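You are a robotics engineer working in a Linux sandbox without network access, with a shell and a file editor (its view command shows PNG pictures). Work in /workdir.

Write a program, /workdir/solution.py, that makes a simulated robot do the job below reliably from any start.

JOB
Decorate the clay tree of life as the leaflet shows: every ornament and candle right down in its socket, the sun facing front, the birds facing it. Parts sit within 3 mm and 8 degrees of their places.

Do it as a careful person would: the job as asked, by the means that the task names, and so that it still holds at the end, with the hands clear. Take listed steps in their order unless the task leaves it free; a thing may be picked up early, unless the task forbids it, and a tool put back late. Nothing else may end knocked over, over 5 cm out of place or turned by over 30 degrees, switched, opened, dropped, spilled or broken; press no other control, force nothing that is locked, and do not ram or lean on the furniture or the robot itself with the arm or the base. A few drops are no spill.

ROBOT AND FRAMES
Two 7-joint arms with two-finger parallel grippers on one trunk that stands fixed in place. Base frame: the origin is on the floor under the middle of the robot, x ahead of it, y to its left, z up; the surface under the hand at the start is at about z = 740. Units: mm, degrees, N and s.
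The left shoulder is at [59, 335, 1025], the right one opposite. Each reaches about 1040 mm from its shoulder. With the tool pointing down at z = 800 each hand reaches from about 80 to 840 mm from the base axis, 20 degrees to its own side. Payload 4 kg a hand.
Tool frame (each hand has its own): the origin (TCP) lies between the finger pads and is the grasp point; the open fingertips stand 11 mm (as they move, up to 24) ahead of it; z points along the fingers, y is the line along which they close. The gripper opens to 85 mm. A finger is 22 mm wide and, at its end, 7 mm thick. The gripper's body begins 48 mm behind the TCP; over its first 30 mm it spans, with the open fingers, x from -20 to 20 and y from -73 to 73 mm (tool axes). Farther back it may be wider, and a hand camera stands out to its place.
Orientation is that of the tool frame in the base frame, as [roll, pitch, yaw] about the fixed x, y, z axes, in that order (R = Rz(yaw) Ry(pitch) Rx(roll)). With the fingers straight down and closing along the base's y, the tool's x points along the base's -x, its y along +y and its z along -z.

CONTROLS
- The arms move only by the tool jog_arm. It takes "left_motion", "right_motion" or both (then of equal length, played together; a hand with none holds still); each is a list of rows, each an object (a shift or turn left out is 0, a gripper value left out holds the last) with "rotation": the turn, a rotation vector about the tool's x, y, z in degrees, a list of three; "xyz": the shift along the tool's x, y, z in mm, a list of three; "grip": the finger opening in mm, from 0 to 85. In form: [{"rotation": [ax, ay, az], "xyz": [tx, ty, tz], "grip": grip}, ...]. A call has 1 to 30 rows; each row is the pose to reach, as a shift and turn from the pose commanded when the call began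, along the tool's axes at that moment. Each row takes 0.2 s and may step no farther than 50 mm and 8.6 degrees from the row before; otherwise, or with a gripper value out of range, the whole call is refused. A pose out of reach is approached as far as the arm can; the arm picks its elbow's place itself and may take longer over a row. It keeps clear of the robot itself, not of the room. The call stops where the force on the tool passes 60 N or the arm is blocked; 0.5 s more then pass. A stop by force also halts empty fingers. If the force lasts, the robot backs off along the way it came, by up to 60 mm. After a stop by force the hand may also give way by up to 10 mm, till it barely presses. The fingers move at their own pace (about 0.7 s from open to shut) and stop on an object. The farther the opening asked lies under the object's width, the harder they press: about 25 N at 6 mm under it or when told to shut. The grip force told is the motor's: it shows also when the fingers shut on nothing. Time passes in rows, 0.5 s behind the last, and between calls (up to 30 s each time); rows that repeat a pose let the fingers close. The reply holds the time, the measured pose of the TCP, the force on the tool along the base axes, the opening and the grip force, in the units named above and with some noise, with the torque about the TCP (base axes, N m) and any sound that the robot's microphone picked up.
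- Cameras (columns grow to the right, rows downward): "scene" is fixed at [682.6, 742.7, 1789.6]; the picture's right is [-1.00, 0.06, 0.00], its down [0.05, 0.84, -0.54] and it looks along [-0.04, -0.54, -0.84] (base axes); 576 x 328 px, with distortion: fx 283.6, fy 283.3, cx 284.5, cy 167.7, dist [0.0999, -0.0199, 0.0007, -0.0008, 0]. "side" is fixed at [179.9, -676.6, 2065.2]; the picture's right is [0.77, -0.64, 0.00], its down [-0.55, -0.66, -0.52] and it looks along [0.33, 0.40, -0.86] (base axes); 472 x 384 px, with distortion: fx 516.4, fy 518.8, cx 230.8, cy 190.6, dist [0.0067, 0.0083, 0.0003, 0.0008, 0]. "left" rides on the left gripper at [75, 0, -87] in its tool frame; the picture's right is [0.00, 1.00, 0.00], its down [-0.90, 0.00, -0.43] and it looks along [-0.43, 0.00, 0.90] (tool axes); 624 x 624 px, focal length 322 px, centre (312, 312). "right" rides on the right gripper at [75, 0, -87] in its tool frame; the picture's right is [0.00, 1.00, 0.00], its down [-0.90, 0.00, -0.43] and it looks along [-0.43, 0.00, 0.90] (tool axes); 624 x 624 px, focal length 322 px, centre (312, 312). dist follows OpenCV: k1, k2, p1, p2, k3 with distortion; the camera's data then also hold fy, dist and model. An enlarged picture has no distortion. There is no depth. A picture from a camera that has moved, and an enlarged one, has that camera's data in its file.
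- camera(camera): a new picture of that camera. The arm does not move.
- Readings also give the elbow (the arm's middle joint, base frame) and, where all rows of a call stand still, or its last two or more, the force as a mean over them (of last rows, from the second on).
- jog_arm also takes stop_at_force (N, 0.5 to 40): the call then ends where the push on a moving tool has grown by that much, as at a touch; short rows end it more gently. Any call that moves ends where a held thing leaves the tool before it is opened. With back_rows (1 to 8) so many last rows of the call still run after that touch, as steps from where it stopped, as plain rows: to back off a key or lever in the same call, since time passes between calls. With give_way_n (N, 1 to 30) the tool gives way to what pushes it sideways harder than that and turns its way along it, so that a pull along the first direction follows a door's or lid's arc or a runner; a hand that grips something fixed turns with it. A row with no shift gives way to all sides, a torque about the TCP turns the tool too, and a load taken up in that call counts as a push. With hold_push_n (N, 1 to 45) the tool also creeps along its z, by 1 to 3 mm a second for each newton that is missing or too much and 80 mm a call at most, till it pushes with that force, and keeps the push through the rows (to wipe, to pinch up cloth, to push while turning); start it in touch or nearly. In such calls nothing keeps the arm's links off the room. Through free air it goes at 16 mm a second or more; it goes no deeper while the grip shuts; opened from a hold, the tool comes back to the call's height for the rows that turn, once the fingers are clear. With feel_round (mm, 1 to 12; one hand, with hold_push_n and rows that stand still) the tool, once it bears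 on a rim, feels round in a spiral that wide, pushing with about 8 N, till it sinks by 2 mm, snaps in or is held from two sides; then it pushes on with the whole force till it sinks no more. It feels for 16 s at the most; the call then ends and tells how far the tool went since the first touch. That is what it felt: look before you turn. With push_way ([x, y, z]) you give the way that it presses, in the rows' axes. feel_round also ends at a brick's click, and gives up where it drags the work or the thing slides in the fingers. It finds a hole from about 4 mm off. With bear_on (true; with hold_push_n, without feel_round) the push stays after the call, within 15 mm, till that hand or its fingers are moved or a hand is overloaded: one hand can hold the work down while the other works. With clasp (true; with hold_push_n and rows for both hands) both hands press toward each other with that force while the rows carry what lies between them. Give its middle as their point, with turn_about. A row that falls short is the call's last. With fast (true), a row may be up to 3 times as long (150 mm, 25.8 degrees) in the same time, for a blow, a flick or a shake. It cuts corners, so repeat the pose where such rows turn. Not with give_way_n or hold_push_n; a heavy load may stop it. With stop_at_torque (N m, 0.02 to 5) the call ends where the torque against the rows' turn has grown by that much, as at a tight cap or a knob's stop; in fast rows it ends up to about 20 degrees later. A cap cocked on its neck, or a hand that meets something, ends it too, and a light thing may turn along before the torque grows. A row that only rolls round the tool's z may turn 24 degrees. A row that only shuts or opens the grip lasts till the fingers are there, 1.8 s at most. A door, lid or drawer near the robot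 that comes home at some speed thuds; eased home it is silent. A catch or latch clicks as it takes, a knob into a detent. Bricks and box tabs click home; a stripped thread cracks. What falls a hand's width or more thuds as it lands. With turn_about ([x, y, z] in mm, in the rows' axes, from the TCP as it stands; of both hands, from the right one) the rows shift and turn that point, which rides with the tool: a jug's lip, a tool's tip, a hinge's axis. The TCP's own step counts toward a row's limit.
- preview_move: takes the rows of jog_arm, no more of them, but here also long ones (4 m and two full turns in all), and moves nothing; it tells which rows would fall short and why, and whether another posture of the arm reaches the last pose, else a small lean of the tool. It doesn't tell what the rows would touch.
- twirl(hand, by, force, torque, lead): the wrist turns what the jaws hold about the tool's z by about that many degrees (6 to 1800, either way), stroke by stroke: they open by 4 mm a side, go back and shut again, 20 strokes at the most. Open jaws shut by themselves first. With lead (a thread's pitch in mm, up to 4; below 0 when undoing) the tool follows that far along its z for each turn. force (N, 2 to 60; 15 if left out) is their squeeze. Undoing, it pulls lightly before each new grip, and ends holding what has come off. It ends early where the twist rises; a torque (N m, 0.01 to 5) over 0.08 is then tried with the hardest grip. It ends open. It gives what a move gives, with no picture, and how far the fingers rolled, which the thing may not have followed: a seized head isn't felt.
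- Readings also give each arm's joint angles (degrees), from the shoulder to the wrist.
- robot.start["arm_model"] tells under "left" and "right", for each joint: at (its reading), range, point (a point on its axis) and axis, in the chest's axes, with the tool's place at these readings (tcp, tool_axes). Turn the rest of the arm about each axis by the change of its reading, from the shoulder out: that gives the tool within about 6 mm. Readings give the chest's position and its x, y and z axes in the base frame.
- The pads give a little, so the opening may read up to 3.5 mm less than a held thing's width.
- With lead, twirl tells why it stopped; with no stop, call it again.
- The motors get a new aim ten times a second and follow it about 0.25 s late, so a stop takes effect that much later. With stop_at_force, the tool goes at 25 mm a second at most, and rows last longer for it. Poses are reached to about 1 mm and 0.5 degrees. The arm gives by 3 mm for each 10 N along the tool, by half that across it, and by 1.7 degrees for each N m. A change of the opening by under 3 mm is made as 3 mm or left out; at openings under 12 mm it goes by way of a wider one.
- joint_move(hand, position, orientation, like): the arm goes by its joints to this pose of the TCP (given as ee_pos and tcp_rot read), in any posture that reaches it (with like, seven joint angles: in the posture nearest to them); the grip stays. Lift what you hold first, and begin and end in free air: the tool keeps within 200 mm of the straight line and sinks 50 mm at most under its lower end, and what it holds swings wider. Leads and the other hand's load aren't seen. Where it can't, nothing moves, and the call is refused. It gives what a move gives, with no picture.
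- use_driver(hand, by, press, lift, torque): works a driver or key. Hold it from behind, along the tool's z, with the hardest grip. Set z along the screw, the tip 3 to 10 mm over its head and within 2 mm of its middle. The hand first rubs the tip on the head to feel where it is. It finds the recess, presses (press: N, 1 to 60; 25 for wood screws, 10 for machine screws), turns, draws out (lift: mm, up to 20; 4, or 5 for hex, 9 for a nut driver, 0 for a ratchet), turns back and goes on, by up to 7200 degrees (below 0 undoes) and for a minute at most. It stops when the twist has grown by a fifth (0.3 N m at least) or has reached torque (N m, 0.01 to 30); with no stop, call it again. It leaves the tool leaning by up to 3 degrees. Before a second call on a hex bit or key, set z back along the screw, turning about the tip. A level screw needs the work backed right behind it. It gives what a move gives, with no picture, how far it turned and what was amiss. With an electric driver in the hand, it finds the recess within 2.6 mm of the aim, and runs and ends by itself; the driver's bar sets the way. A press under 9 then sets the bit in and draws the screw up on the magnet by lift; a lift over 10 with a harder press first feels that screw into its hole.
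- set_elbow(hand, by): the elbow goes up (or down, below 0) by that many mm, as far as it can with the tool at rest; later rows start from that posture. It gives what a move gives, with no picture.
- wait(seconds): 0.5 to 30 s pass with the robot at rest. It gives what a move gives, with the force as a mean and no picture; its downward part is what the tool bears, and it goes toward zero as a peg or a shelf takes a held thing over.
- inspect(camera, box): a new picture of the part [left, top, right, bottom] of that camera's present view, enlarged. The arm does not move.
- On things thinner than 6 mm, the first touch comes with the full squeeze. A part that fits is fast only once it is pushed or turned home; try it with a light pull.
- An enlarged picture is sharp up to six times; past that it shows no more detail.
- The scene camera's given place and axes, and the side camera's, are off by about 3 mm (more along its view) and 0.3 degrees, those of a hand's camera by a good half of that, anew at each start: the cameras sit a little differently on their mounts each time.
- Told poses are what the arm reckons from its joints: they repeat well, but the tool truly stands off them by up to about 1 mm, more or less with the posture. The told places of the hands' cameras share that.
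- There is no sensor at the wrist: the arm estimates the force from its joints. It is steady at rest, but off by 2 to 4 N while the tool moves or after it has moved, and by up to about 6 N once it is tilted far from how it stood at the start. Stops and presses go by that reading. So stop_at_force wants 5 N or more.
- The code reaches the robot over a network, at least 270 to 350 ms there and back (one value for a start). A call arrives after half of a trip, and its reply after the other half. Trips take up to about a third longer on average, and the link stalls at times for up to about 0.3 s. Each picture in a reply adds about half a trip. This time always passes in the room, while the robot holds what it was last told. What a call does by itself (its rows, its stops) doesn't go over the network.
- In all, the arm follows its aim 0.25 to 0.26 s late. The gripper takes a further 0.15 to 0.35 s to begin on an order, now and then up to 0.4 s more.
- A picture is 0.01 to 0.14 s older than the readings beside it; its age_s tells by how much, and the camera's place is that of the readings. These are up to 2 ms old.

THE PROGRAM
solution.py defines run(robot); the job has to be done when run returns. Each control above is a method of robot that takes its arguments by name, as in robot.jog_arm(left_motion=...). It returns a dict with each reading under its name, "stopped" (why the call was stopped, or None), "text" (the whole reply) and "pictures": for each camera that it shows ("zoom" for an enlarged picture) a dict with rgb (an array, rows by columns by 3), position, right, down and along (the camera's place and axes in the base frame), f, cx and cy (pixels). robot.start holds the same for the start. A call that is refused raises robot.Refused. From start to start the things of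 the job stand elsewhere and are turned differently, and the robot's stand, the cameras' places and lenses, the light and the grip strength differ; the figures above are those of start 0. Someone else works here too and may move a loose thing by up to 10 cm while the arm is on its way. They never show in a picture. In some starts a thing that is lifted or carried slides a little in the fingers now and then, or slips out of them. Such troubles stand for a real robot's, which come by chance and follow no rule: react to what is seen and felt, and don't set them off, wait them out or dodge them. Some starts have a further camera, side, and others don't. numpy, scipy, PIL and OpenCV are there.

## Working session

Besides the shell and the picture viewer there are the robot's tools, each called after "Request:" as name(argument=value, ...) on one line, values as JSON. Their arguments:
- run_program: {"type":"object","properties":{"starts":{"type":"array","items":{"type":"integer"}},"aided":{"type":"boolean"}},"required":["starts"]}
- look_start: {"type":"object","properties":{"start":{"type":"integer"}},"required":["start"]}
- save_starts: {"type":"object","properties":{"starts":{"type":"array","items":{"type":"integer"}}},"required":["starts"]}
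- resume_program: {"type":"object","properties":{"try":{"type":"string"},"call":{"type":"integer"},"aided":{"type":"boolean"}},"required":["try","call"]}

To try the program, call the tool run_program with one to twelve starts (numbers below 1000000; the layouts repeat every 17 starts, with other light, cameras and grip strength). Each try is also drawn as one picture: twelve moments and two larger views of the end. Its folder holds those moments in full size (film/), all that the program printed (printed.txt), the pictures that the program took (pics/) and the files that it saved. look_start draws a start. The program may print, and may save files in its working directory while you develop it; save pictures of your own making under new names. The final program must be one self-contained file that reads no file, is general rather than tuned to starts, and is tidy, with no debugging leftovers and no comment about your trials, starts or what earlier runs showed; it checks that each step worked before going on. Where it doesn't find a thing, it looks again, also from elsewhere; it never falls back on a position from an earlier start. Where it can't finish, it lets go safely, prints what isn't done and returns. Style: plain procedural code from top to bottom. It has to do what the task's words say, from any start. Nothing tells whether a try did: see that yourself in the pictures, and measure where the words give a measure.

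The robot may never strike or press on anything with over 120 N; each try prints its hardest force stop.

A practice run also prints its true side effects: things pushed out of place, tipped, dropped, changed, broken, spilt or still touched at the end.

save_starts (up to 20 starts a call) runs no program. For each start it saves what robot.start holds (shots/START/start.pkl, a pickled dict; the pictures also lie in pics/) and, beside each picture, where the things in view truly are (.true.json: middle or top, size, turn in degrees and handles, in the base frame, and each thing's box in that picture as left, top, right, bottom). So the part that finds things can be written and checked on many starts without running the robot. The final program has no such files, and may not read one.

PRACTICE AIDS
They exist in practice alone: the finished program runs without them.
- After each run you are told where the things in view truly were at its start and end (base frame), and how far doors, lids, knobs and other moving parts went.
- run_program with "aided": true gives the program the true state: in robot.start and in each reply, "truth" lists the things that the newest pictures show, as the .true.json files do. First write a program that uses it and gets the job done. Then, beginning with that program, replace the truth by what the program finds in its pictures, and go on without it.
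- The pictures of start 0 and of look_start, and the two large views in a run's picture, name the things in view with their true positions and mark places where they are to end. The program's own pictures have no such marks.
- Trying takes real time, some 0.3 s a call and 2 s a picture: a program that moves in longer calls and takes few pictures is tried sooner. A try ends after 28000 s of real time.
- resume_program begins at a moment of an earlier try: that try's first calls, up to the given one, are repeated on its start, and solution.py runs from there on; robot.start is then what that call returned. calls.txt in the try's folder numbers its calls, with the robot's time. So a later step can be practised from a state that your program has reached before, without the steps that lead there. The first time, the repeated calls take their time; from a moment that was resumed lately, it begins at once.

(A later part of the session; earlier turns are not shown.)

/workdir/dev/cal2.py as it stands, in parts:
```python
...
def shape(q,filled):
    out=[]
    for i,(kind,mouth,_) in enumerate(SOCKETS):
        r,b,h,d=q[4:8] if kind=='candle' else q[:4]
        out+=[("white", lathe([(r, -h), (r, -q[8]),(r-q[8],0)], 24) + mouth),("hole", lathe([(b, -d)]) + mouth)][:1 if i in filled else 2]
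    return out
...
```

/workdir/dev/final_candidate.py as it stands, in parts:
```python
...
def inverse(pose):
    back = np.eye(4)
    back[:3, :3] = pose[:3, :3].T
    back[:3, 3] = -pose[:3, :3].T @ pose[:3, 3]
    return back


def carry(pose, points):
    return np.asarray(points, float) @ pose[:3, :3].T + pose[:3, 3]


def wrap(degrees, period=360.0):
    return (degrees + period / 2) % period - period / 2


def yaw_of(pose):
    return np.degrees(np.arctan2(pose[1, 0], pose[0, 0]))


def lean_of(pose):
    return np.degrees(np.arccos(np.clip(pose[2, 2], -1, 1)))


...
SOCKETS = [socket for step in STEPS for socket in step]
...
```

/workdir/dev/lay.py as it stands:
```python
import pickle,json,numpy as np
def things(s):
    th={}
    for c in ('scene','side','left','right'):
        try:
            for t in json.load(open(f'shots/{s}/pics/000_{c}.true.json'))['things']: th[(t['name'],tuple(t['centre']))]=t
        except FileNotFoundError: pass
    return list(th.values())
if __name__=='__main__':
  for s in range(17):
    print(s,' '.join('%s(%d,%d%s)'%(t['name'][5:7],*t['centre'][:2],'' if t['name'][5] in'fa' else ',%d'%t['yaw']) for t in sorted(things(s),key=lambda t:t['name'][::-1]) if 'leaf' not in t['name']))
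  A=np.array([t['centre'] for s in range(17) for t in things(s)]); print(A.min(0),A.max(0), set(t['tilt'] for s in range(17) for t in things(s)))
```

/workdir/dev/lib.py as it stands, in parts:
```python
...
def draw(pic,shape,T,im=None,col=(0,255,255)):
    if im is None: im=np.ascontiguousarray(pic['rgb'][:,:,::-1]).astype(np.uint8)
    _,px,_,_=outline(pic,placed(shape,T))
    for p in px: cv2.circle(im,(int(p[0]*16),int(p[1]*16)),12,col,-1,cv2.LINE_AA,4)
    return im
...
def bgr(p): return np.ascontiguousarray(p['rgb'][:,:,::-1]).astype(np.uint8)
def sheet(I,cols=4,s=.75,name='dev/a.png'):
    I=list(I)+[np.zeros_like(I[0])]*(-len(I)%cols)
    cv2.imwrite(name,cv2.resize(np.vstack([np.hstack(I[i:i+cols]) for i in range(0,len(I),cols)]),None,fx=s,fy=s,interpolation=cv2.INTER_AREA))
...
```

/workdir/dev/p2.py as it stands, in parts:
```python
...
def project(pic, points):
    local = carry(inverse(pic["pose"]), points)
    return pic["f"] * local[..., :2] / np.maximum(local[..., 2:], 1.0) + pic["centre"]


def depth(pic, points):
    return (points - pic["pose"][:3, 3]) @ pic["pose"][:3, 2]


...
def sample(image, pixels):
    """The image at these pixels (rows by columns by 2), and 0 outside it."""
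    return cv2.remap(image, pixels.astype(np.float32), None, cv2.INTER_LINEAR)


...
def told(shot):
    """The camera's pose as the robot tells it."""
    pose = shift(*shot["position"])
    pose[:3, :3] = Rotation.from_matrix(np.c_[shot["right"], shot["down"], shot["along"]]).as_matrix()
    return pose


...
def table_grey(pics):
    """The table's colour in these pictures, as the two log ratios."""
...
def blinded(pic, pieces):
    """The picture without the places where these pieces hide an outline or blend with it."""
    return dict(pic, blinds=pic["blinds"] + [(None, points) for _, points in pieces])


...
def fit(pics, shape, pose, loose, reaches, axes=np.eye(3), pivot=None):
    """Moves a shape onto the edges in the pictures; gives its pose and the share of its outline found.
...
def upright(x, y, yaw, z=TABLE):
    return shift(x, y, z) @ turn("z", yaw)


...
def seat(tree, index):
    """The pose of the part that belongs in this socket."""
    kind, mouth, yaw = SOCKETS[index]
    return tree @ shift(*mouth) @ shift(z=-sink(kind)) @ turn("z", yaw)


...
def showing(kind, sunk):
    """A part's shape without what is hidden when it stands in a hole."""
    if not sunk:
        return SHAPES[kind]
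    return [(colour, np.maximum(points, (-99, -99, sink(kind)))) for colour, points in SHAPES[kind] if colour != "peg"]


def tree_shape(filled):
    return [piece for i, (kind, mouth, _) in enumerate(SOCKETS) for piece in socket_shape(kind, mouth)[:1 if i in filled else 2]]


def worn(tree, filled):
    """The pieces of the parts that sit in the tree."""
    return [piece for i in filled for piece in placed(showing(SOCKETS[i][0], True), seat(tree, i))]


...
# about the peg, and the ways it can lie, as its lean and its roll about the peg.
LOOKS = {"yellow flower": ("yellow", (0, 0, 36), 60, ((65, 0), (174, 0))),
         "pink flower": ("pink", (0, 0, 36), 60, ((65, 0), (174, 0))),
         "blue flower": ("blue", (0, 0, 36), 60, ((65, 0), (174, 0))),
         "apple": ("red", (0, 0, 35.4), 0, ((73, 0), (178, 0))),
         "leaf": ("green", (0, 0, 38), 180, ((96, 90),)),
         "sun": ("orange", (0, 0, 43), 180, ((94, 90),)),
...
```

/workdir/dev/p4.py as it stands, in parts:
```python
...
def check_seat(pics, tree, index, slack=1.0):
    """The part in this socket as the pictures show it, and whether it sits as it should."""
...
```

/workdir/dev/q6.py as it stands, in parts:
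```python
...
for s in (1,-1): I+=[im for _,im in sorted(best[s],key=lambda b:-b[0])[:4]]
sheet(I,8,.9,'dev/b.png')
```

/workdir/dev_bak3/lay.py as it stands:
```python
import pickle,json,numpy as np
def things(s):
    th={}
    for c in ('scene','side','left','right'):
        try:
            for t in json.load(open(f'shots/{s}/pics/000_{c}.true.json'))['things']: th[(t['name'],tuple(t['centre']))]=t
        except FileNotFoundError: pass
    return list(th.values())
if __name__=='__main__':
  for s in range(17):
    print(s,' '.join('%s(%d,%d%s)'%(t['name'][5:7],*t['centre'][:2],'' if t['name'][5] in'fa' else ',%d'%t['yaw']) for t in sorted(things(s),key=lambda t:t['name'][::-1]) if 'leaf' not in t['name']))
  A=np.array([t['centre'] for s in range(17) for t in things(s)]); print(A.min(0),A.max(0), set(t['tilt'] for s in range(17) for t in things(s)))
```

Request:
run_program(starts=[20401,31302,42203,53104,64005,74906])

```text
start 20401: the program ran to its end; ended at 937 s after 479 calls; force stops 0; side effects: none; picture: runs/024_start20401/film.png
truly, at the start (base frame, mm): clay tree middle [657.0, 142.0, 832.0], turned 107.0 degrees; clay apple middle [682.0, 598.0, 764.0], turned 178.0 degrees; clay apple middle [737.0, -326.0, 764.0], turned 0.0 degrees; clay flower middle [465.0, 393.0, 762.0], turned -53.0 degrees; clay flower middle [472.0, -167.0, 762.0], turned 14.0 degrees; clay leaf middle [566.0, 379.0, 776.0], turned -93.0 degrees; clay leaf middle [561.0, -107.0, 776.0], turned -98.0 degrees; clay flower middle [483.0, 240.0, 762.0], turned -22.0 degrees; clay flower middle [785.0, -147.0, 762.0], turned 78.0 degrees; clay flower middle [621.0, 602.0, 762.0], turned -11.0 degrees; clay flower middle [486.0, 160.0, 762.0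], turned -145.0 degrees; clay leaf middle [639.0, 444.0, 776.0], turned -93.0 degrees; clay leaf middle [699.0, -127.0, 776.0], turned -98.0 degrees; clay sun middle [709.0, 440.0, 778.0], turned -93.0 degrees; clay bird middle [642.0, 512.0, 773.0], turned -93.0 degrees; clay bird middle [621.0, -183.0, 773.0], turned -98.0 degrees
truly, at the end (base frame, mm): clay tree middle [657.0, 142.0, 832.0], turned 107.0 degrees; clay apple middle [710.0, 192.0, 818.0], turned 127.0 degrees; clay apple middle [729.0, 130.0, 818.0], turned 7.0 degrees; clay flower middle [692.0, 251.0, 811.0], turned -72.0 degrees; clay flower middle [746.0, 71.0, 811.0], turned 48.0 degrees; clay leaf middle [764.0, 14.0, 814.0], turned -73.0 degrees; clay leaf middle [715.0, -13.0, 854.0], turned -73.0 degrees; clay flower middle [657.0, 178.0, 871.0], turned -72.0 degrees; clay flower middle [676.0, 112.0, 871.0], turned 107.0 degrees; clay flower middle [637.0, 241.0, 861.0], turned -72.0 degrees; clay flower middle [695.0, 49.0, 861.0], turned -132.0 degrees; clay leaf middle [674.0, 308.0, 814.0], turned -73.0 degrees; clay leaf middle [618.0, 304.0, 854.0], turned -72.0 degrees; clay sun middle [614.0, 129.0, 941.0], turned -74.0 degrees; clay bird middle [594.0, 195.0, 921.0], turned -73.0 degrees; clay bird middle [634.0, 63.0, 921.0], turned 107.0 degrees
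Every ornament and candle is in its socket.

start 31302: the program ran to its end; ended at 1337 s after 593 calls; force stops 0; side effects: none; picture: runs/024_start31302/film.png
truly, at the start (base frame, mm): clay tree middle [635.0, 125.0, 832.0], turned -90.0 degrees; clay apple middle [839.0, 519.0, 764.0], turned 177.0 degrees; clay apple middle [794.0, -74.0, 764.0], turned 144.0 degrees; clay flower middle [498.0, 274.0, 762.0], turned -61.0 degrees; clay flower middle [748.0, -143.0, 762.0], turned -116.0 degrees; clay leaf middle [624.0, 362.0, 776.0], turned -81.0 degrees; clay leaf middle [525.0, -96.0, 776.0], turned -115.0 degrees; clay flower middle [483.0, 165.0, 762.0], turned 119.0 degrees; clay flower middle [765.0, 1.0, 762.0], turned 100.0 degrees; clay flower middle [483.0, 397.0, 762.0], turned -109.0 degrees; clay flower middle [495.0, -284.0, 752.0], turned 127.0 degrees; clay leaf middle [683.0, 440.0, 776.0], turned -81.0 degrees; clay leaf middle [652.0, -155.0, 776.0], turned -115.0 degrees; clay sun middle [752.0, 451.0, 778.0], turned -81.0 degrees; clay bird middle [672.0, 508.0, 773.0], turned -81.0 degrees; clay bird middle [560.0, -186.0, 773.0], turned -115.0 degrees
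truly, at the end (base frame, mm): clay tree middle [635.0, 125.0, 832.0], turned -90.0 degrees; clay apple middle [570.0, 157.0, 818.0], turned -153.0 degrees; clay apple middle [570.0, 93.0, 818.0], turned 153.0 degrees; clay flower middle [570.0, 219.0, 811.0], turned -90.0 degrees; clay flower middle [570.0, 31.0, 811.0], turned -89.0 degrees; clay leaf middle [570.0, 279.0, 814.0], turned -90.0 degrees; clay leaf middle [570.0, -29.0, 814.0], turned -90.0 degrees; clay flower middle [625.0, 91.0, 871.0], turned 91.0 degrees; clay flower middle [625.0, 159.0, 871.0], turned 29.0 degrees; clay flower middle [625.0, 25.0, 861.0], turned -150.0 degrees; clay flower middle [625.0, 225.0, 861.0], turned -91.0 degrees; clay leaf middle [625.0, 291.0, 854.0], turned -88.0 degrees; clay leaf middle [625.0, -41.0, 854.0], turned -90.0 degrees; clay sun middle [680.0, 125.0, 941.0], turned -92.0 degrees; clay bird middle [680.0, 194.0, 921.0], turned -90.0 degrees; clay bird middle [680.0, 56.0, 921.0], turned 90.0 degrees
Every ornament and candle is in its socket.

start 42203: the program ran to its end; ended at 1252 s after 631 calls; force stops 0; side effects: none; picture: runs/024_start42203/film.png
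truly, at the start (base frame, mm): clay tree middle [535.0, 125.0, 832.0], turned -90.0 degrees; clay apple middle [501.0, 458.0, 764.0], turned -87.0 degrees; clay apple middle [362.0, -162.0, 764.0], turned -135.0 degrees; clay flower middle [693.0, 176.0, 762.0], turned -23.0 degrees; clay flower middle [392.0, 120.0, 762.0], turned -6.0 degrees; clay leaf middle [522.0, 396.0, 776.0], turned -99.0 degrees; clay leaf middle [482.0, -195.0, 776.0], turned -53.0 degrees; clay flower middle [358.0, 291.0, 762.0], turned 144.0 degrees; clay flower middle [643.0, -288.0, 752.0], turned -179.0 degrees; clay flower middle [345.0, 207.0, 762.0], turned 109.0 degrees; clay flower middle [374.0, -35.0, 762.0], turned -172.0 degrees; clay leaf middle [603.0, 452.0, 776.0], turned -99.0 degrees; clay leaf middle [594.0, -111.0, 776.0], turned -53.0 degrees; clay sun middle [672.0, 441.0, 778.0], turned -99.0 degrees; clay bird middle [614.0, 520.0, 773.0], turned -99.0 degrees; clay bird middle [578.0, -206.0, 773.0], turned -53.0 degrees
truly, at the end (base frame, mm): clay tree middle [535.0, 125.0, 832.0], turned -90.0 degrees; clay apple middle [470.0, 157.0, 818.0], turned -118.0 degrees; clay apple middle [470.0, 93.0, 818.0], turned -124.0 degrees; clay flower middle [470.0, 219.0, 811.0], turned -30.0 degrees; clay flower middle [470.0, 31.0, 811.0], turned 151.0 degrees; clay leaf middle [470.0, 279.0, 814.0], turned -91.0 degrees; clay leaf middle [470.0, -29.0, 814.0], turned -91.0 degrees; clay flower middle [525.0, 91.0, 871.0], turned 91.0 degrees; clay flower middle [525.0, 159.0, 871.0], turned 30.0 degrees; clay flower middle [525.0, 225.0, 861.0], turned 151.0 degrees; clay flower middle [525.0, 25.0, 861.0], turned -150.0 degrees; clay leaf middle [525.0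, 291.0, 854.0], turned -90.0 degrees; clay leaf middle [525.0, -41.0, 854.0], turned -91.0 degrees; clay sun middle [580.0, 125.0, 941.0], turned -90.0 degrees; clay bird middle [580.0, 194.0, 921.0], turned -90.0 degrees; clay bird middle [580.0, 56.0, 921.0], turned 90.0 degrees
Every ornament and candle is in its socket.

start 53104: the program ran to its end; ended at 908 s after 472 calls; force stops 0; side effects: none; picture: runs/024_start53104/film.png
truly, at the start (base frame, mm): clay tree middle [617.0, 128.0, 832.0], turned -78.0 degrees; clay apple middle [831.0, 388.0, 764.0], turned -76.0 degrees; clay apple middle [418.0, -165.0, 764.0], turned -170.0 degrees; clay flower middle [393.0, 216.0, 762.0], turned -92.0 degrees; clay flower middle [578.0, -119.0, 768.0], turned -92.0 degrees; clay leaf middle [483.0, 363.0, 776.0], turned -91.0 degrees; clay leaf middle [508.0, -117.0, 776.0], turned -92.0 degrees; clay flower middle [523.0, 575.0, 762.0], turned 146.0 degrees; clay flower middle [596.0, -339.0, 762.0], turned 113.0 degrees; clay flower middle [410.0, 453.0, 762.0], turned -119.0 degrees; clay flower middle [717.0, -170.0, 762.0], turned -171.0 degrees; clay leaf middle [554.0, 430.0, 776.0], turned -91.0 degrees; clay leaf middle [648.0, -121.0, 776.0], turned -92.0 degrees; clay sun middle [624.0, 429.0, 778.0], turned -91.0 degrees; clay bird middle [555.0, 499.0, 773.0], turned -91.0 degrees; clay bird middle [576.0, -186.0, 773.0], turned -92.0 degrees
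truly, at the end (base frame, mm): clay tree middle [617.0, 128.0, 832.0], turned -78.0 degrees; clay apple middle [547.0, 146.0, 818.0], turned -55.0 degrees; clay apple middle [560.0, 83.0, 818.0], turned -168.0 degrees; clay flower middle [534.0, 207.0, 811.0], turned -77.0 degrees; clay flower middle [572.0, 23.0, 811.0], turned -79.0 degrees; clay leaf middle [522.0, 266.0, 814.0], turned -78.0 degrees; clay leaf middle [585.0, -36.0, 814.0], turned -78.0 degrees; clay flower middle [600.0, 160.0, 871.0], turned 163.0 degrees; clay flower middle [614.0, 93.0, 871.0], turned 103.0 degrees; clay flower middle [587.0, 224.0, 861.0], turned -79.0 degrees; clay flower middle [628.0, 28.0, 861.0], turned 162.0 degrees; clay leaf middle [573.0, 289.0, 854.0], turned -77.0 degrees; clay leaf middle [641.0, -36.0, 854.0], turned -78.0 degrees; clay sun middle [661.0, 138.0, 941.0], turned -79.0 degrees; clay bird middle [647.0, 205.0, 921.0], turned -78.0 degrees; clay bird middle [675.0, 70.0, 921.0], turned 102.0 degrees
Every ornament and candle is in its socket.

start 64005: the program ran to its end; ended at 1007 s after 500 calls; force stops 0; side effects: none; picture: runs/024_start64005/film.png
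truly, at the start (base frame, mm): clay tree middle [651.0, 103.0, 832.0], turned -44.0 degrees; clay apple middle [485.0, 453.0, 764.0], turned -21.0 degrees; clay apple middle [598.0, -144.0, 764.0], turned -3.0 degrees; clay flower middle [585.0, 569.0, 762.0], turned -52.0 degrees; clay flower middle [540.0, -322.0, 762.0], turned 21.0 degrees; clay leaf middle [595.0, 332.0, 776.0], turned -90.0 degrees; clay leaf middle [710.0, -136.0, 776.0], turned -108.0 degrees; clay flower middle [522.0, 353.0, 762.0], turned -91.0 degrees; clay flower middle [748.0, -370.0, 762.0], turned -39.0 degrees; clay flower middle [896.0, 263.0, 762.0], turned -53.0 degrees; clay flower middle [489.0, -243.0, 762.0], turned -51.0 degrees; clay leaf middle [665.0, 400.0, 776.0], turned -90.0 degrees; clay leaf middle [843.0, -180.0, 776.0], turned -108.0 degrees; clay sun middle [735.0, 400.0, 778.0], turned -90.0 degrees; clay bird middle [665.0, 469.0, 773.0], turned -90.0 degrees; clay bird middle [756.0, -222.0, 773.0], turned -108.0 degrees
truly, at the end (base frame, mm): clay tree middle [651.0, 103.0, 832.0], turned -44.0 degrees; clay apple middle [583.0, 77.0, 818.0], turned -24.0 degrees; clay apple middle [629.0, 33.0, 818.0], turned -5.0 degrees; clay flower middle [538.0, 120.0, 811.0], turned -43.0 degrees; clay flower middle [674.0, -9.0, 811.0], turned 16.0 degrees; clay leaf middle [494.0, 162.0, 814.0], turned 137.0 degrees; clay leaf middle [717.0, -51.0, 814.0], turned 136.0 degrees; clay flower middle [619.0, 119.0, 871.0], turned -164.0 degrees; clay flower middle [668.0, 72.0, 871.0], turned -44.0 degrees; clay flower middle [571.0, 164.0, 861.0], turned -105.0 degrees; clay flower middle [716.0, 26.0, 861.0], turned -102.0 degrees; clay leaf middle [764.0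, -19.0, 854.0], turned -42.0 degrees; clay leaf middle [524.0, 210.0, 854.0], turned -43.0 degrees; clay sun middle [682.0, 135.0, 941.0], turned -44.0 degrees; clay bird middle [632.0, 183.0, 921.0], turned -43.0 degrees; clay bird middle [732.0, 87.0, 921.0], turned 136.0 degrees
Every ornament and candle is in its socket.

start 74906: the program ran to its end; ended at 881 s after 450 calls; force stops 0; side effects: none; picture: runs/024_start74906/film.png
truly, at the start (base frame, mm): clay tree middle [637.0, -2.0, 832.0], turned -144.0 degrees; clay apple middle [474.0, 211.0, 764.0], turned -41.0 degrees; clay apple middle [435.0, -314.0, 764.0], turned -131.0 degrees; clay flower middle [827.0, 238.0, 762.0], turned 140.0 degrees; clay flower middle [461.0, -224.0, 762.0], turned -51.0 degrees; clay leaf middle [545.0, 282.0, 776.0], turned -90.0 degrees; clay leaf middle [545.0, -232.0, 776.0], turned -90.0 degrees; clay flower middle [443.0, 279.0, 762.0], turned -51.0 degrees; clay flower middle [768.0, -369.0, 762.0], turned 42.0 degrees; clay flower middle [669.0, 521.0, 762.0], turned -132.0 degrees; clay flower middle [794.0, -227.0, 762.0], turned -6.0 degrees; clay leaf middle [615.0, 350.0, 776.0], turned -90.0 degrees; clay leaf middle [685.0, -232.0, 776.0], turned -90.0 degrees; clay sun middle [685.0, 350.0, 778.0], turned -90.0 degrees; clay bird middle [615.0, 419.0, 773.0], turned -90.0 degrees; clay bird middle [615.0, -299.0, 773.0], turned -90.0 degrees
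truly, at the end (base frame, mm): clay tree middle [637.0, -2.0, 832.0], turned -144.0 degrees; clay apple middle [624.0, 70.0, 818.0], turned -45.0 degrees; clay apple middle [573.0, 32.0, 818.0], turned -134.0 degrees; clay flower middle [675.0, 106.0, 811.0], turned 155.0 degrees; clay flower middle [523.0, -5.0, 811.0], turned -25.0 degrees; clay leaf middle [723.0, 142.0, 814.0], turned -144.0 degrees; clay leaf middle [475.0, -40.0, 814.0], turned 36.0 degrees; clay flower middle [659.0, 27.0, 871.0], turned -83.0 degrees; clay flower middle [604.0, -14.0, 871.0], turned 96.0 degrees; clay flower middle [712.0, 65.0, 861.0], turned -144.0 degrees; clay flower middle [551.0, -53.0, 861.0], turned -22.0 degrees; clay leaf middle [765.0, 105.0, 854.0], turned -143.0 degrees; clay leaf middle [497.0, -92.0, 854.0], turned -144.0 degrees; clay sun middle [664.0, -38.0, 941.0], turned -146.0 degrees; clay bird middle [719.0, 3.0, 921.0], turned -144.0 degrees; clay bird middle [608.0, -79.0, 921.0], turned 36.0 degrees
Every ornament and candle is in its socket.
```

```bash
cd /workdir && cat > dev/fin.py <<'E'
# usage: fin.py file ; lines: run; tree x y yaw; then x y z yaw per ornament (truth at the end)
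from lib import *
import json,os
Z={818:'apple',811:'yellow flower',814:'leaf',854:'leaf',871:'blue flower',861:'pink flower',941:'sun',921:'bird'}
I=[]
for line in open(sys.argv[1]):
    r,t,rest=line.strip().split(';'); tree=upright(*map(float,t.split())); P=np.array(rest.split(),float).reshape(-1,4)
    used=set(); dmax=amax=0
    for x,y,z,yaw in P:
        kind=Z[int(z)]
        d,i=min((np.linalg.norm(carry(tree,np.add(m,(np.sign(-m[0])*0 ,0,0)))[:2]-(x,y)),i) for i,(k,m,_) in enumerate(SOCKETS) if k==kind)
        used.add(i); dmax=max(dmax,d)
        if LOOKS[kind][2]: amax=max(amax,abs(wrap(yaw-yaw_of(seat(tree,i)),LOOKS[kind][2])))
    fs=sorted(glob.glob('runs/%s/pics/*_zoom.json'%r),key=lambda f:int(os.path.basename(f).split('_')[0]))[-10:]; pics=[]
    for f in fs:
        j=json.load(open(f)); rgb=cv2.imread(f[:-4]+'png')[:,:,::-1].astype(np.float32)
        pics.append({'rgb':rgb,'pose':told(j),'f':j['f'],'centre':np.array([j['cx'],j['cy']])-.5})
    C=carry(tree,(0,-5,130)); ends=carry(tree,[(-185,-10,130),(185,-10,130),(-150,45,215),(150,45,215),(-160,-65,70),(160,-65,70)])
    p=max(pics,key=lambda p:(((project(p,ends)>0)&(project(p,ends)<p['rgb'].shape[0])).all(1).sum(),-abs(depth(p,C)-330)))
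    u,v=np.meshgrid(np.linspace(-215,215,520),np.linspace(125,-125,300))
    im=sample(p['rgb'],project(p,carry(tree,np.dstack([u,v,0*u+140]))))[:,:,::-1].astype(np.uint8).copy()
    cv2.putText(im,r[9:],(3,18),0,.6,(0,0,255),2); I.append(im)
    print(r,len(used),'sockets, worst offset %.1f mm, worst turn %.0f deg'%(dmax,amax))
sheet(I,3,1)
E
cat > dev/t24.txt <<'E'
024_start20401;657 142 107;710 192 818 127 729 130 818 7 692 251 811 -72 746 71 811 48 764 14 814 -73 715 -13 854 -73 657 178 871 -72 676 112 871 107 637 241 861 -72 695 49 861 -132 674 308 814 -73 618 304 854 -72 614 129 941 -74 594 195 921 -73 634 63 921 107
024_start31302;635 125 -90;570 157 818 0 570 93 818 0 570 219 811 -90 570 31 811 -89 570 279 814 -90 570 -29 814 -90 625 91 871 91 625 159 871 29 625 25 861 -150 625 225 861 -91 625 291 854 -88 625 -41 854 -90 680 125 941 -92 680 194 921 -90 680 56 921 90
024_start42203;535 125 -90;470 157 818 0 470 93 818 0 470 219 811 -30 470 31 811 151 470 279 814 -91 470 -29 814 -91 525 91 871 91 525 159 871 30 525 225 861 151 525 25 861 -150 525 291 854 -90 525 -41 854 -91 580 125 941 -90 580 194 921 -90 580 56 921 90
024_start53104;617 128 -78;547 146 818 0 560 83 818 0 534 207 811 -77 572 23 811 -79 522 266 814 -78 585 -36 814 -78 600 160 871 163 614 93 871 103 587 224 861 -79 628 28 861 162 573 289 854 -77 641 -36 854 -78 661 138 941 -79 647 205 921 -78 675 70 921 102
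024_start64005;651 103 -44;583 77 818 0 629 33 818 0 538 120 811 -43 674 -9 811 16 494 162 814 137 717 -51 814 136 619 119 871 -164 668 72 871 -44 571 164 861 -105 716 26 861 -102 764 -19 854 -42 524 210 854 -43 682 135 941 -44 632 183 921 -43 732 87 921 136
024_start74906;637 -2 -144;624 70 818 0 573 32 818 0 675 106 811 155 523 -5 811 -25 723 142 814 -144 475 -40 814 36 659 27 871 -83 604 -14 871 96 712 65 861 -144 551 -53 861 -22 765 105 854 -143 497 -92 854 -144 664 -38 941 -146 719 3 921 -144 608 -79 921 36
E
python3 dev/fin.py dev/t24.txt; sed -n 30,33p runs/024_start31302/calls.txt | cut -c1-200; grep -il "thud" runs/024_*/*.txt
```

```text
024_start20401 15 sockets, worst offset 1.1 mm, worst turn 1 deg
024_start31302 15 sockets, worst offset 1.0 mm, worst turn 2 deg
024_start42203 15 sockets, worst offset 1.0 mm, worst turn 1 deg
024_start53104 15 sockets, worst offset 1.1 mm, worst turn 1 deg
024_start64005 15 sockets, worst offset 1.7 mm, worst turn 2 deg
024_start74906 15 sockets, worst offset 1.5 mm, worst turn 2 deg
30 38.4 s jog_arm
31 60.2 s preview_move
32 66.3 s jog_arm
33 69.1 s jog_arm
```

View /workdir/dev/a.png

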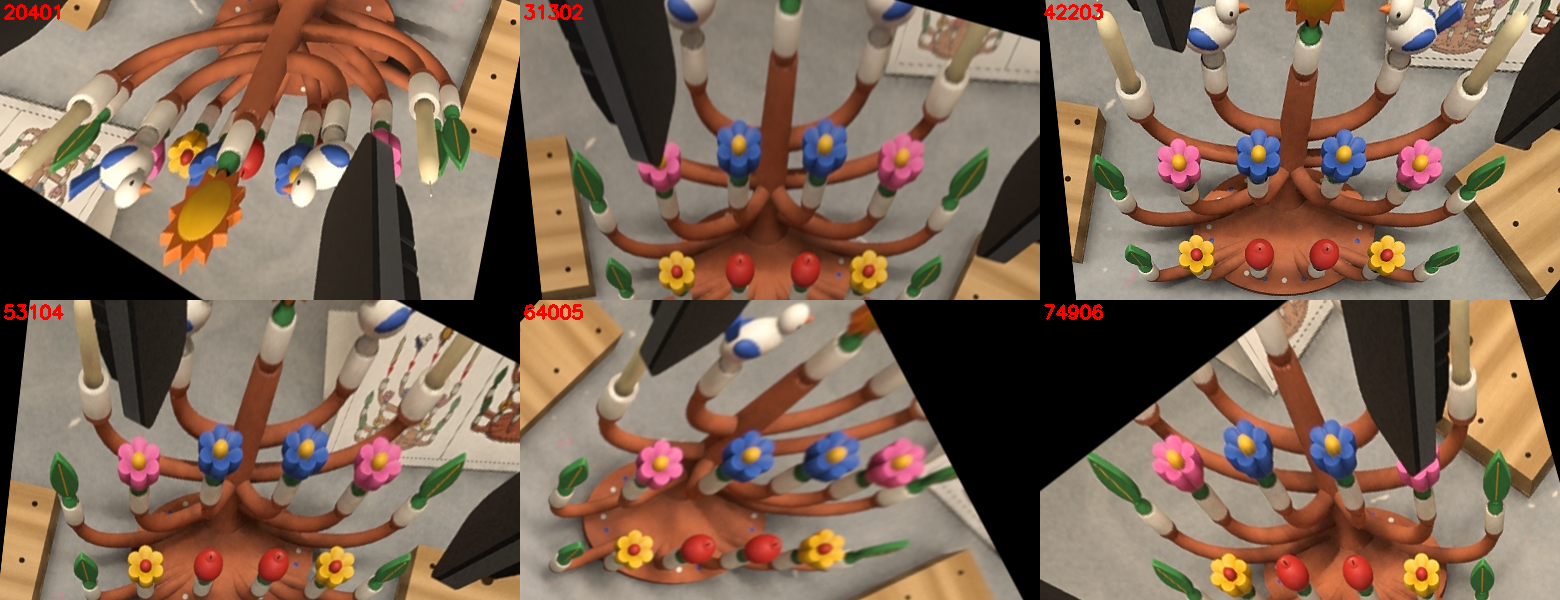

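Request:
run_program(starts=[85003,96005,107014,118013,129006,140028])

```text
start 85003: the program ran to its end; ended at 1220 s after 602 calls; force stops 0; side effects: none; picture: runs/025_start85003/film.png
truly, at the start (base frame, mm): clay tree middle [681.0, -93.0, 832.0], turned -165.0 degrees; clay apple middle [566.0, 358.0, 764.0], turned -33.0 degrees; clay apple middle [626.0, -237.0, 750.0], turned -136.0 degrees; clay flower middle [807.0, 99.0, 762.0], turned -113.0 degrees; clay flower middle [823.0, -289.0, 762.0], turned 132.0 degrees; clay leaf middle [595.0, 235.0, 776.0], turned -91.0 degrees; clay leaf middle [595.0, -282.0, 776.0], turned -90.0 degrees; clay flower middle [823.0, 297.0, 762.0], turned 118.0 degrees; clay flower middle [512.0, -350.0, 762.0], turned -15.0 degrees; clay flower middle [554.0, 88.0, 762.0], turned -39.0 degrees; clay flower middle [703.0, -520.0, 762.0], turned -169.0 degrees; clay leaf middle [666.0, 302.0, 776.0], turned -91.0 degrees; clay leaf middle [735.0, -282.0, 776.0], turned -90.0 degrees; clay sun middle [736.0, 300.0, 778.0], turned -91.0 degrees; clay bird middle [668.0, 371.0, 773.0], turned -91.0 degrees; clay bird middle [665.0, -349.0, 773.0], turned -90.0 degrees
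truly, at the end (base frame, mm): clay tree middle [681.0, -93.0, 832.0], turned -165.0 degrees; clay apple middle [695.0, -22.0, 818.0], turned -119.0 degrees; clay apple middle [633.0, -39.0, 818.0], turned 77.0 degrees; clay flower middle [754.0, -6.0, 811.0], turned -106.0 degrees; clay flower middle [573.0, -55.0, 811.0], turned 134.0 degrees; clay leaf middle [515.0, -71.0, 814.0], turned -164.0 degrees; clay leaf middle [518.0, -127.0, 854.0], turned -164.0 degrees; clay flower middle [711.0, -75.0, 871.0], turned 75.0 degrees; clay flower middle [646.0, -92.0, 871.0], turned 17.0 degrees; clay flower middle [775.0, -57.0, 861.0], turned -46.0 degrees; clay flower middle [582.0, -110.0, 861.0], turned -164.0 degrees; clay leaf middle [812.0, 10.0, 814.0], turned -164.0 degrees; clay leaf middle [838.0, -40.0, 854.0], turned -163.0 degrees; clay sun middle [693.0, -137.0, 941.0], turned -166.0 degrees; clay bird middle [760.0, -119.0, 921.0], turned -165.0 degrees; clay bird middle [626.0, -155.0, 921.0], turned 15.0 degrees
Every ornament and candle is in its socket.

start 96005: the program ran to its end; ended at 973 s after 504 calls; force stops 0; side effects: none; picture: runs/025_start96005/film.png
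truly, at the start (base frame, mm): clay tree middle [688.0, -6.0, 832.0], turned -90.0 degrees; clay apple middle [563.0, 142.0, 764.0], turned 56.0 degrees; clay apple middle [794.0, -243.0, 764.0], turned 55.0 degrees; clay flower middle [836.0, 425.0, 762.0], turned -50.0 degrees; clay flower middle [525.0, -47.0, 762.0], turned -5.0 degrees; clay leaf middle [598.0, 294.0, 776.0], turned -88.0 degrees; clay leaf middle [584.0, -223.0, 776.0], turned -89.0 degrees; clay flower middle [557.0, 451.0, 762.0], turned 75.0 degrees; clay flower middle [503.0, -397.0, 762.0], turned -45.0 degrees; clay flower middle [840.0, 240.0, 762.0], turned -129.0 degrees; clay flower middle [495.0, -152.0, 762.0], turned 4.0 degrees; clay leaf middle [666.0, 364.0, 776.0], turned -88.0 degrees; clay leaf middle [724.0, -222.0, 776.0], turned -89.0 degrees; clay sun middle [736.0, 366.0, 778.0], turned -88.0 degrees; clay bird middle [664.0, 433.0, 773.0], turned -88.0 degrees; clay bird middle [655.0, -290.0, 773.0], turned -89.0 degrees
truly, at the end (base frame, mm): clay tree middle [688.0, -6.0, 832.0], turned -90.0 degrees; clay apple middle [623.0, 26.0, 818.0], turned 42.0 degrees; clay apple middle [623.0, -38.0, 818.0], turned 46.0 degrees; clay flower middle [622.0, 88.0, 811.0], turned -28.0 degrees; clay flower middle [623.0, -100.0, 811.0], turned -30.0 degrees; clay leaf middle [622.0, 148.0, 814.0], turned -90.0 degrees; clay leaf middle [623.0, -160.0, 814.0], turned -89.0 degrees; clay flower middle [678.0, 28.0, 871.0], turned 89.0 degrees; clay flower middle [678.0, -40.0, 871.0], turned -30.0 degrees; clay flower middle [677.0, 94.0, 861.0], turned -150.0 degrees; clay flower middle [678.0, -106.0, 861.0], turned -30.0 degrees; clay leaf middle [677.0, 160.0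, 854.0], turned -89.0 degrees; clay leaf middle [678.0, -172.0, 854.0], turned -90.0 degrees; clay sun middle [732.0, -6.0, 941.0], turned -93.0 degrees; clay bird middle [732.0, 63.0, 921.0], turned -90.0 degrees; clay bird middle [733.0, -75.0, 921.0], turned 90.0 degrees
Every ornament and candle is in its socket.

start 107014: the program ran to its end; ended at 910 s after 476 calls; force stops 0; side effects: none; picture: runs/025_start107014/film.png
truly, at the start (base frame, mm): clay tree middle [701.0, -22.0, 832.0], turned -92.0 degrees; clay apple middle [558.0, 21.0, 764.0], turned 96.0 degrees; clay apple middle [647.0, -514.0, 764.0], turned -117.0 degrees; clay flower middle [498.0, 99.0, 762.0], turned 127.0 degrees; clay flower middle [645.0, -249.0, 762.0], turned -76.0 degrees; clay leaf middle [651.0, 219.0, 776.0], turned -83.0 degrees; clay leaf middle [595.0, -282.0, 776.0], turned -90.0 degrees; clay flower middle [531.0, 311.0, 762.0], turned 28.0 degrees; clay flower middle [809.0, -277.0, 762.0], turned -86.0 degrees; clay flower middle [524.0, 407.0, 762.0], turned -34.0 degrees; clay flower middle [501.0, -407.0, 762.0], turned 174.0 degrees; clay leaf middle [712.0, 295.0, 776.0], turned -83.0 degrees; clay leaf middle [735.0, -282.0, 776.0], turned -90.0 degrees; clay sun middle [782.0, 303.0, 778.0], turned -83.0 degrees; clay bird middle [704.0, 364.0, 773.0], turned -83.0 degrees; clay bird middle [665.0, -349.0, 773.0], turned -90.0 degrees
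truly, at the end (base frame, mm): clay tree middle [701.0, -22.0, 832.0], turned -92.0 degrees; clay apple middle [637.0, 13.0, 818.0], turned 104.0 degrees; clay apple middle [635.0, -51.0, 818.0], turned -106.0 degrees; clay flower middle [639.0, 74.0, 811.0], turned 148.0 degrees; clay flower middle [633.0, -113.0, 811.0], turned -91.0 degrees; clay leaf middle [641.0, 135.0, 814.0], turned -92.0 degrees; clay leaf middle [631.0, -173.0, 814.0], turned -92.0 degrees; clay flower middle [692.0, 13.0, 871.0], turned 28.0 degrees; clay flower middle [690.0, -55.0, 871.0], turned -91.0 degrees; clay flower middle [695.0, 79.0, 861.0], turned -31.0 degrees; clay flower middle [688.0, -121.0, 861.0], turned 148.0 degrees; clay leaf middle [697.0, 145.0, 854.0], turned -92.0 degrees; clay leaf middle [686.0, -187.0, 854.0], turned -91.0 degrees; clay sun middle [746.0, -23.0, 941.0], turned -92.0 degrees; clay bird middle [748.0, 46.0, 921.0], turned -92.0 degrees; clay bird middle [744.0, -92.0, 921.0], turned 88.0 degrees
Every ornament and candle is in its socket.

start 118013: the program ran to its end; ended at 1078 s after 556 calls; force stops 0; side effects: none; picture: runs/025_start118013/film.png
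truly, at the start (base frame, mm): clay tree middle [701.0, -21.0, 832.0], turned -92.0 degrees; clay apple middle [558.0, 21.0, 764.0], turned 96.0 degrees; clay apple middle [647.0, -514.0, 764.0], turned -117.0 degrees; clay flower middle [498.0, 99.0, 762.0], turned 127.0 degrees; clay flower middle [645.0, -249.0, 762.0], turned -76.0 degrees; clay leaf middle [651.0, 219.0, 776.0], turned -83.0 degrees; clay leaf middle [595.0, -282.0, 776.0], turned -90.0 degrees; clay flower middle [531.0, 311.0, 762.0], turned 28.0 degrees; clay flower middle [809.0, -277.0, 762.0], turned -86.0 degrees; clay flower middle [524.0, 408.0, 762.0], turned -34.0 degrees; clay flower middle [501.0, -407.0, 762.0], turned 174.0 degrees; clay leaf middle [712.0, 295.0, 776.0], turned -83.0 degrees; clay leaf middle [735.0, -282.0, 776.0], turned -90.0 degrees; clay sun middle [781.0, 303.0, 778.0], turned -83.0 degrees; clay bird middle [704.0, 364.0, 773.0], turned -83.0 degrees; clay bird middle [665.0, -349.0, 773.0], turned -90.0 degrees
truly, at the end (base frame, mm): clay tree middle [701.0, -21.0, 832.0], turned -92.0 degrees; clay apple middle [637.0, 13.0, 818.0], turned 106.0 degrees; clay apple middle [635.0, -51.0, 818.0], turned -110.0 degrees; clay flower middle [639.0, 75.0, 811.0], turned 148.0 degrees; clay flower middle [633.0, -113.0, 811.0], turned 89.0 degrees; clay leaf middle [642.0, 135.0, 814.0], turned -92.0 degrees; clay leaf middle [631.0, -173.0, 814.0], turned -92.0 degrees; clay flower middle [692.0, 13.0, 871.0], turned 28.0 degrees; clay flower middle [690.0, -55.0, 871.0], turned -90.0 degrees; clay flower middle [695.0, 79.0, 861.0], turned -32.0 degrees; clay flower middle [688.0, -121.0, 861.0], turned 148.0 degrees; clay leaf middle [697.0,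 145.0, 854.0], turned -93.0 degrees; clay leaf middle [686.0, -187.0, 854.0], turned -91.0 degrees; clay sun middle [746.0, -23.0, 941.0], turned -92.0 degrees; clay bird middle [749.0, 46.0, 921.0], turned -92.0 degrees; clay bird middle [744.0, -92.0, 921.0], turned 88.0 degrees
Every ornament and candle is in its socket.

start 129006: the program ran to its end; ended at 842 s after 436 calls; force stops 0; side effects: none; picture: runs/025_start129006/film.png
truly, at the start (base frame, mm): clay tree middle [622.0, -86.0, 832.0], turned -89.0 degrees; clay apple middle [444.0, 299.0, 764.0], turned -43.0 degrees; clay apple middle [455.0, -193.0, 764.0], turned 157.0 degrees; clay flower middle [475.0, 183.0, 762.0], turned -40.0 degrees; clay flower middle [493.0, -71.0, 762.0], turned -94.0 degrees; clay leaf middle [573.0, 166.0, 776.0], turned -78.0 degrees; clay leaf middle [545.0, -332.0, 776.0], turned -90.0 degrees; clay flower middle [472.0, 16.0, 762.0], turned -158.0 degrees; clay flower middle [453.0, -419.0, 762.0], turned 98.0 degrees; clay flower middle [796.0, 362.0, 762.0], turned 139.0 degrees; clay flower middle [748.0, -502.0, 762.0], turned 112.0 degrees; clay leaf middle [628.0, 247.0, 776.0], turned -78.0 degrees; clay leaf middle [685.0, -332.0, 776.0], turned -90.0 degrees; clay sun middle [697.0, 261.0, 778.0], turned -78.0 degrees; clay bird middle [614.0, 315.0, 773.0], turned -78.0 degrees; clay bird middle [615.0, -399.0, 773.0], turned -90.0 degrees
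truly, at the end (base frame, mm): clay tree middle [622.0, -86.0, 832.0], turned -89.0 degrees; clay apple middle [557.0, -55.0, 818.0], turned -52.0 degrees; clay apple middle [557.0, -119.0, 818.0], turned 148.0 degrees; clay flower middle [556.0, 7.0, 811.0], turned -29.0 degrees; clay flower middle [558.0, -181.0, 811.0], turned -89.0 degrees; clay leaf middle [555.0, 67.0, 814.0], turned -89.0 degrees; clay leaf middle [559.0, -241.0, 814.0], turned -89.0 degrees; clay flower middle [612.0, -52.0, 871.0], turned -149.0 degrees; clay flower middle [613.0, -120.0, 871.0], turned 92.0 degrees; clay flower middle [611.0, 14.0, 861.0], turned 89.0 degrees; clay flower middle [613.0, -186.0, 861.0], turned 151.0 degrees; clay leaf middle [610.0, 80.0, 854.0], turned -89.0 degrees; clay leaf middle [614.0, -252.0, 854.0], turned -90.0 degrees; clay sun middle [667.0, -85.0, 941.0], turned -90.0 degrees; clay bird middle [666.0, -16.0, 921.0], turned -89.0 degrees; clay bird middle [668.0, -154.0, 921.0], turned 91.0 degrees
Every ornament and candle is in its socket.

start 140028: the program ran to its end; ended at 904 s after 472 calls; force stops 0; side effects: none; picture: runs/025_start140028/film.png
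truly, at the start (base frame, mm): clay tree middle [701.0, -22.0, 832.0], turned -92.0 degrees; clay apple middle [558.0, 21.0, 764.0], turned 96.0 degrees; clay apple middle [647.0, -514.0, 764.0], turned -117.0 degrees; clay flower middle [498.0, 99.0, 762.0], turned 127.0 degrees; clay flower middle [645.0, -249.0, 762.0], turned -76.0 degrees; clay leaf middle [651.0, 219.0, 776.0], turned -83.0 degrees; clay leaf middle [595.0, -282.0, 776.0], turned -90.0 degrees; clay flower middle [531.0, 311.0, 762.0], turned 28.0 degrees; clay flower middle [809.0, -277.0, 762.0], turned -86.0 degrees; clay flower middle [524.0, 407.0, 762.0], turned -34.0 degrees; clay flower middle [501.0, -407.0, 762.0], turned 174.0 degrees; clay leaf middle [712.0, 295.0, 776.0], turned -83.0 degrees; clay leaf middle [735.0, -282.0, 776.0], turned -90.0 degrees; clay sun middle [782.0, 303.0, 778.0], turned -83.0 degrees; clay bird middle [704.0, 364.0, 773.0], turned -83.0 degrees; clay bird middle [665.0, -349.0, 773.0], turned -90.0 degrees
truly, at the end (base frame, mm): clay tree middle [701.0, -22.0, 832.0], turned -92.0 degrees; clay apple middle [637.0, 13.0, 818.0], turned 104.0 degrees; clay apple middle [635.0, -51.0, 818.0], turned -109.0 degrees; clay flower middle [639.0, 74.0, 811.0], turned 148.0 degrees; clay flower middle [633.0, -113.0, 811.0], turned -91.0 degrees; clay leaf middle [642.0, 135.0, 814.0], turned -92.0 degrees; clay leaf middle [631.0, -173.0, 814.0], turned -92.0 degrees; clay flower middle [692.0, 13.0, 871.0], turned 28.0 degrees; clay flower middle [690.0, -55.0, 871.0], turned -91.0 degrees; clay flower middle [695.0, 79.0, 861.0], turned -32.0 degrees; clay flower middle [688.0, -121.0, 861.0], turned 148.0 degrees; clay leaf middle [697.0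, 144.0, 854.0], turned -91.0 degrees; clay leaf middle [686.0, -187.0, 854.0], turned -92.0 degrees; clay sun middle [746.0, -23.0, 941.0], turned -92.0 degrees; clay bird middle [749.0, 46.0, 921.0], turned -92.0 degrees; clay bird middle [744.0, -92.0, 921.0], turned 88.0 degrees
Every ornament and candle is in its socket.
```

```bash
cd /workdir && cat > dev/t25.txt <<'E'
025_start85003;681 -93 -165;695 -22 818 0 633 -39 818 0 754 -6 811 -106 573 -55 811 134 515 -71 814 -164 518 -127 854 -164 711 -75 871 75 646 -92 871 17 775 -57 861 -46 582 -110 861 -164 812 10 814 -164 838 -40 854 -163 693 -137 941 -166 760 -119 921 -165 626 -155 921 15
025_start96005;688 -6 -90;623 26 818 0 623 -38 818 0 622 88 811 -28 623 -100 811 -30 622 148 814 -90 623 -160 814 -89 678 28 871 89 678 -40 871 -30 677 94 861 -150 678 -106 861 -30 677 160 854 -89 678 -172 854 -90 732 -6 941 -93 732 63 921 -90 733 -75 921 90
025_start107014;701 -22 -92;637 13 818 0 635 -51 818 0 639 74 811 148 633 -113 811 -91 641 135 814 -92 631 -173 814 -92 692 13 871 28 690 -55 871 -91 695 79 861 -31 688 -121 861 148 697 145 854 -92 686 -187 854 -91 746 -23 941 -92 748 46 921 -92 744 -92 921 88
025_start118013;701 -21 -92;637 13 818 0 635 -51 818 0 639 75 811 148 633 -113 811 89 642 135 814 -92 631 -173 814 -92 692 13 871 28 690 -55 871 -90 695 79 861 -32 688 -121 861 148 697 145 854 -93 686 -187 854 -91 746 -23 941 -92 749 46 921 -92 744 -92 921 88
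025_start129006;622 -86 -89;557 -55 818 0 557 -119 818 0 556 7 811 -29 558 -181 811 -89 555 67 814 -89 559 -241 814 -89 612 -52 871 -149 613 -120 871 92 611 14 861 89 613 -186 861 151 610 80 854 -89 614 -252 854 -90 667 -85 941 -90 666 -16 921 -89 668 -154 921 91
025_start140028;701 -22 -92;637 13 818 0 635 -51 818 0 639 74 811 148 633 -113 811 -91 642 135 814 -92 631 -173 814 -92 692 13 871 28 690 -55 871 -91 695 79 861 -32 688 -121 861 148 697 144 854 -91 686 -187 854 -92 746 -23 941 -92 749 46 921 -92 744 -92 921 88
E
python3 dev/fin.py dev/t25.txt; cat > dev/cand.py <<'E'
from lib import *
import json,os
I=[];E=[]
for line in list(open('dev/t24.txt'))+list(open('dev/t25.txt')):
    r,t,_=line.strip().split(';'); tree=upright(*map(float,t.split()))
    fs=sorted(glob.glob('runs/%s/pics/*_zoom.json'%r),key=lambda f:int(os.path.basename(f).split('_')[0]))
    J=[json.load(open(f)) for f in fs]
    def load(k):
        j=J[k]; rgb=cv2.imread(fs[k][:-4]+'png')[:,:,::-1].astype(np.float32); pose=told(j)
        return {'rgb':rgb,'pose':pose,'f':j['f'],'centre':np.array([j['cx'],j['cy']])-.5,'maps':{},'blinds':[],'free':np.ones(rgb.shape[:2],np.float32),'tool':pose,'opening':0,'grey':(0,0)}
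    wide=[abs(j['f']-J[0]['f'])<2 and j['position'][2]>1090 for j in J]
    runs_=[]; k=0
    while k<len(J):
        n=0
        while k+n<len(J) and wide[k+n]: n+=1
        if n>=6: runs_.append((k,n))
        k+=max(n,1)
    out=[]
    for i in (15,16):
        P=carry(seat(tree,i),(0,0,25))
        k=max(k for k,j in enumerate(J) if j['f']>J[0]['f']*1.3 and np.linalg.norm(project({'pose':told(j),'f':j['f'],'centre':np.array([j['cx'],j['cy']])},P)-312)<45 and np.linalg.norm(np.array(j['position'])-P)<260)
        p=load(k); p['grey']=table_grey([load(q) for q in range(len(J)) if wide[q] and np.sign(J[q]['position'][1])==np.sign(p['pose'][1,3]+1e-9)][:3] or [load(0)])
        filled=set(range(17))
        near,s1=fit([blinded(p,worn(tree,filled))],tree_shape(filled),tree,(3,3,2,.15,.15,.5),(4,2.5,1.5,1),pivot=SOCKETS[i][1])
        part,good=check_seat([p],near,i); off=inverse(seat(near,i))@part['pose'] if part else None
        out.append('none' if part is None else 'dz %+.1f side %.1f lean %.1f'%(off[2,3],np.linalg.norm(carry(off,(0,0,33))[:2]),lean_of(off)))
        im=draw(p,showing('candle',True),seat(near,i),col=(255,0,0)); c=project(p,carry(seat(near,i),(0,0,35))); rr=40*p['f']/depth(p,P); tt=np.linspace(-rr,rr,130)
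        im=sample(im,np.dstack(np.meshgrid(c[0]-tt,c[1]-tt))).copy(); cv2.putText(im,r[9:],(2,12),0,.4,(0,0,255),1); I.append(im)
    print(r[9:],'|'.join(out),'surveys at',[k for k,n in runs_],'pics',len(J))
    for k,n in runs_[1:-1]:
        for q in (k-2,k-1):
            im=cv2.resize(bgr(load(q)),(195,195),interpolation=cv2.INTER_AREA)[::-1,::-1].copy(); cv2.putText(im,'%s:%d'%(r[9:],q),(2,14),0,.45,(0,0,255),1); E.append(im)
sheet(I,12,1,'dev/b.png'); sheet(E,8,1,'dev/c.png')
E
python3 dev/cand.py
```

```text
025_start85003 15 sockets, worst offset 1.7 mm, worst turn 2 deg
025_start96005 15 sockets, worst offset 1.4 mm, worst turn 3 deg
025_start107014 15 sockets, worst offset 1.6 mm, worst turn 1 deg
025_start118013 15 sockets, worst offset 1.5 mm, worst turn 2 deg
025_start129006 15 sockets, worst offset 1.2 mm, worst turn 2 deg
025_start140028 15 sockets, worst offset 1.7 mm, worst turn 1 deg
20401 dz -1.2 side 0.2 lean 2.3|dz -1.9 side 0.3 lean 2.2 surveys at [0, 117] pics 125
31302 dz -1.2 side 0.1 lean 2.0|dz -1.8 side 0.3 lean 2.4 surveys at [0, 72, 89, 145] pics 153
42203 dz -2.2 side 1.0 lean 4.4|dz -1.2 side 0.3 lean 1.8 surveys at [0, 34, 45, 59, 104, 161] pics 169
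53104 dz -1.7 side 0.5 lean 2.8|dz -1.1 side 0.3 lean 1.0 surveys at [0, 115] pics 123
64005 dz -5.9 side 0.5 lean 3.1|dz -5.3 side 0.4 lean 2.8 surveys at [0, 115] pics 123
74906 none|dz -0.9 side 0.2 lean 2.2 surveys at [0, 110] pics 118
85003 dz -5.0 side 0.4 lean 0.4|dz +0.9 side 0.7 lean 2.3 surveys at [0, 20, 43, 140] pics 148
96005 dz -2.4 side 1.1 lean 4.0|dz -2.0 side 1.1 lean 3.9 surveys at [0, 22, 125] pics 134
107014 dz -5.4 side 0.0 lean 2.3|dz -1.9 side 0.5 lean 2.4 surveys at [0, 115] pics 124
118013 dz -2.7 side 1.0 lean 4.0|dz -1.8 side 0.3 lean 2.3 surveys at [0, 34, 45, 136] pics 145
129006 dz -5.2 side 0.7 lean 4.3|dz -1.4 side 0.2 lean 1.9 surveys at [0, 110] pics 118
140028 dz -5.5 side 0.3 lean 2.5|dz -2.2 side 0.7 lean 2.7 surveys at [0, 115] pics 124
```

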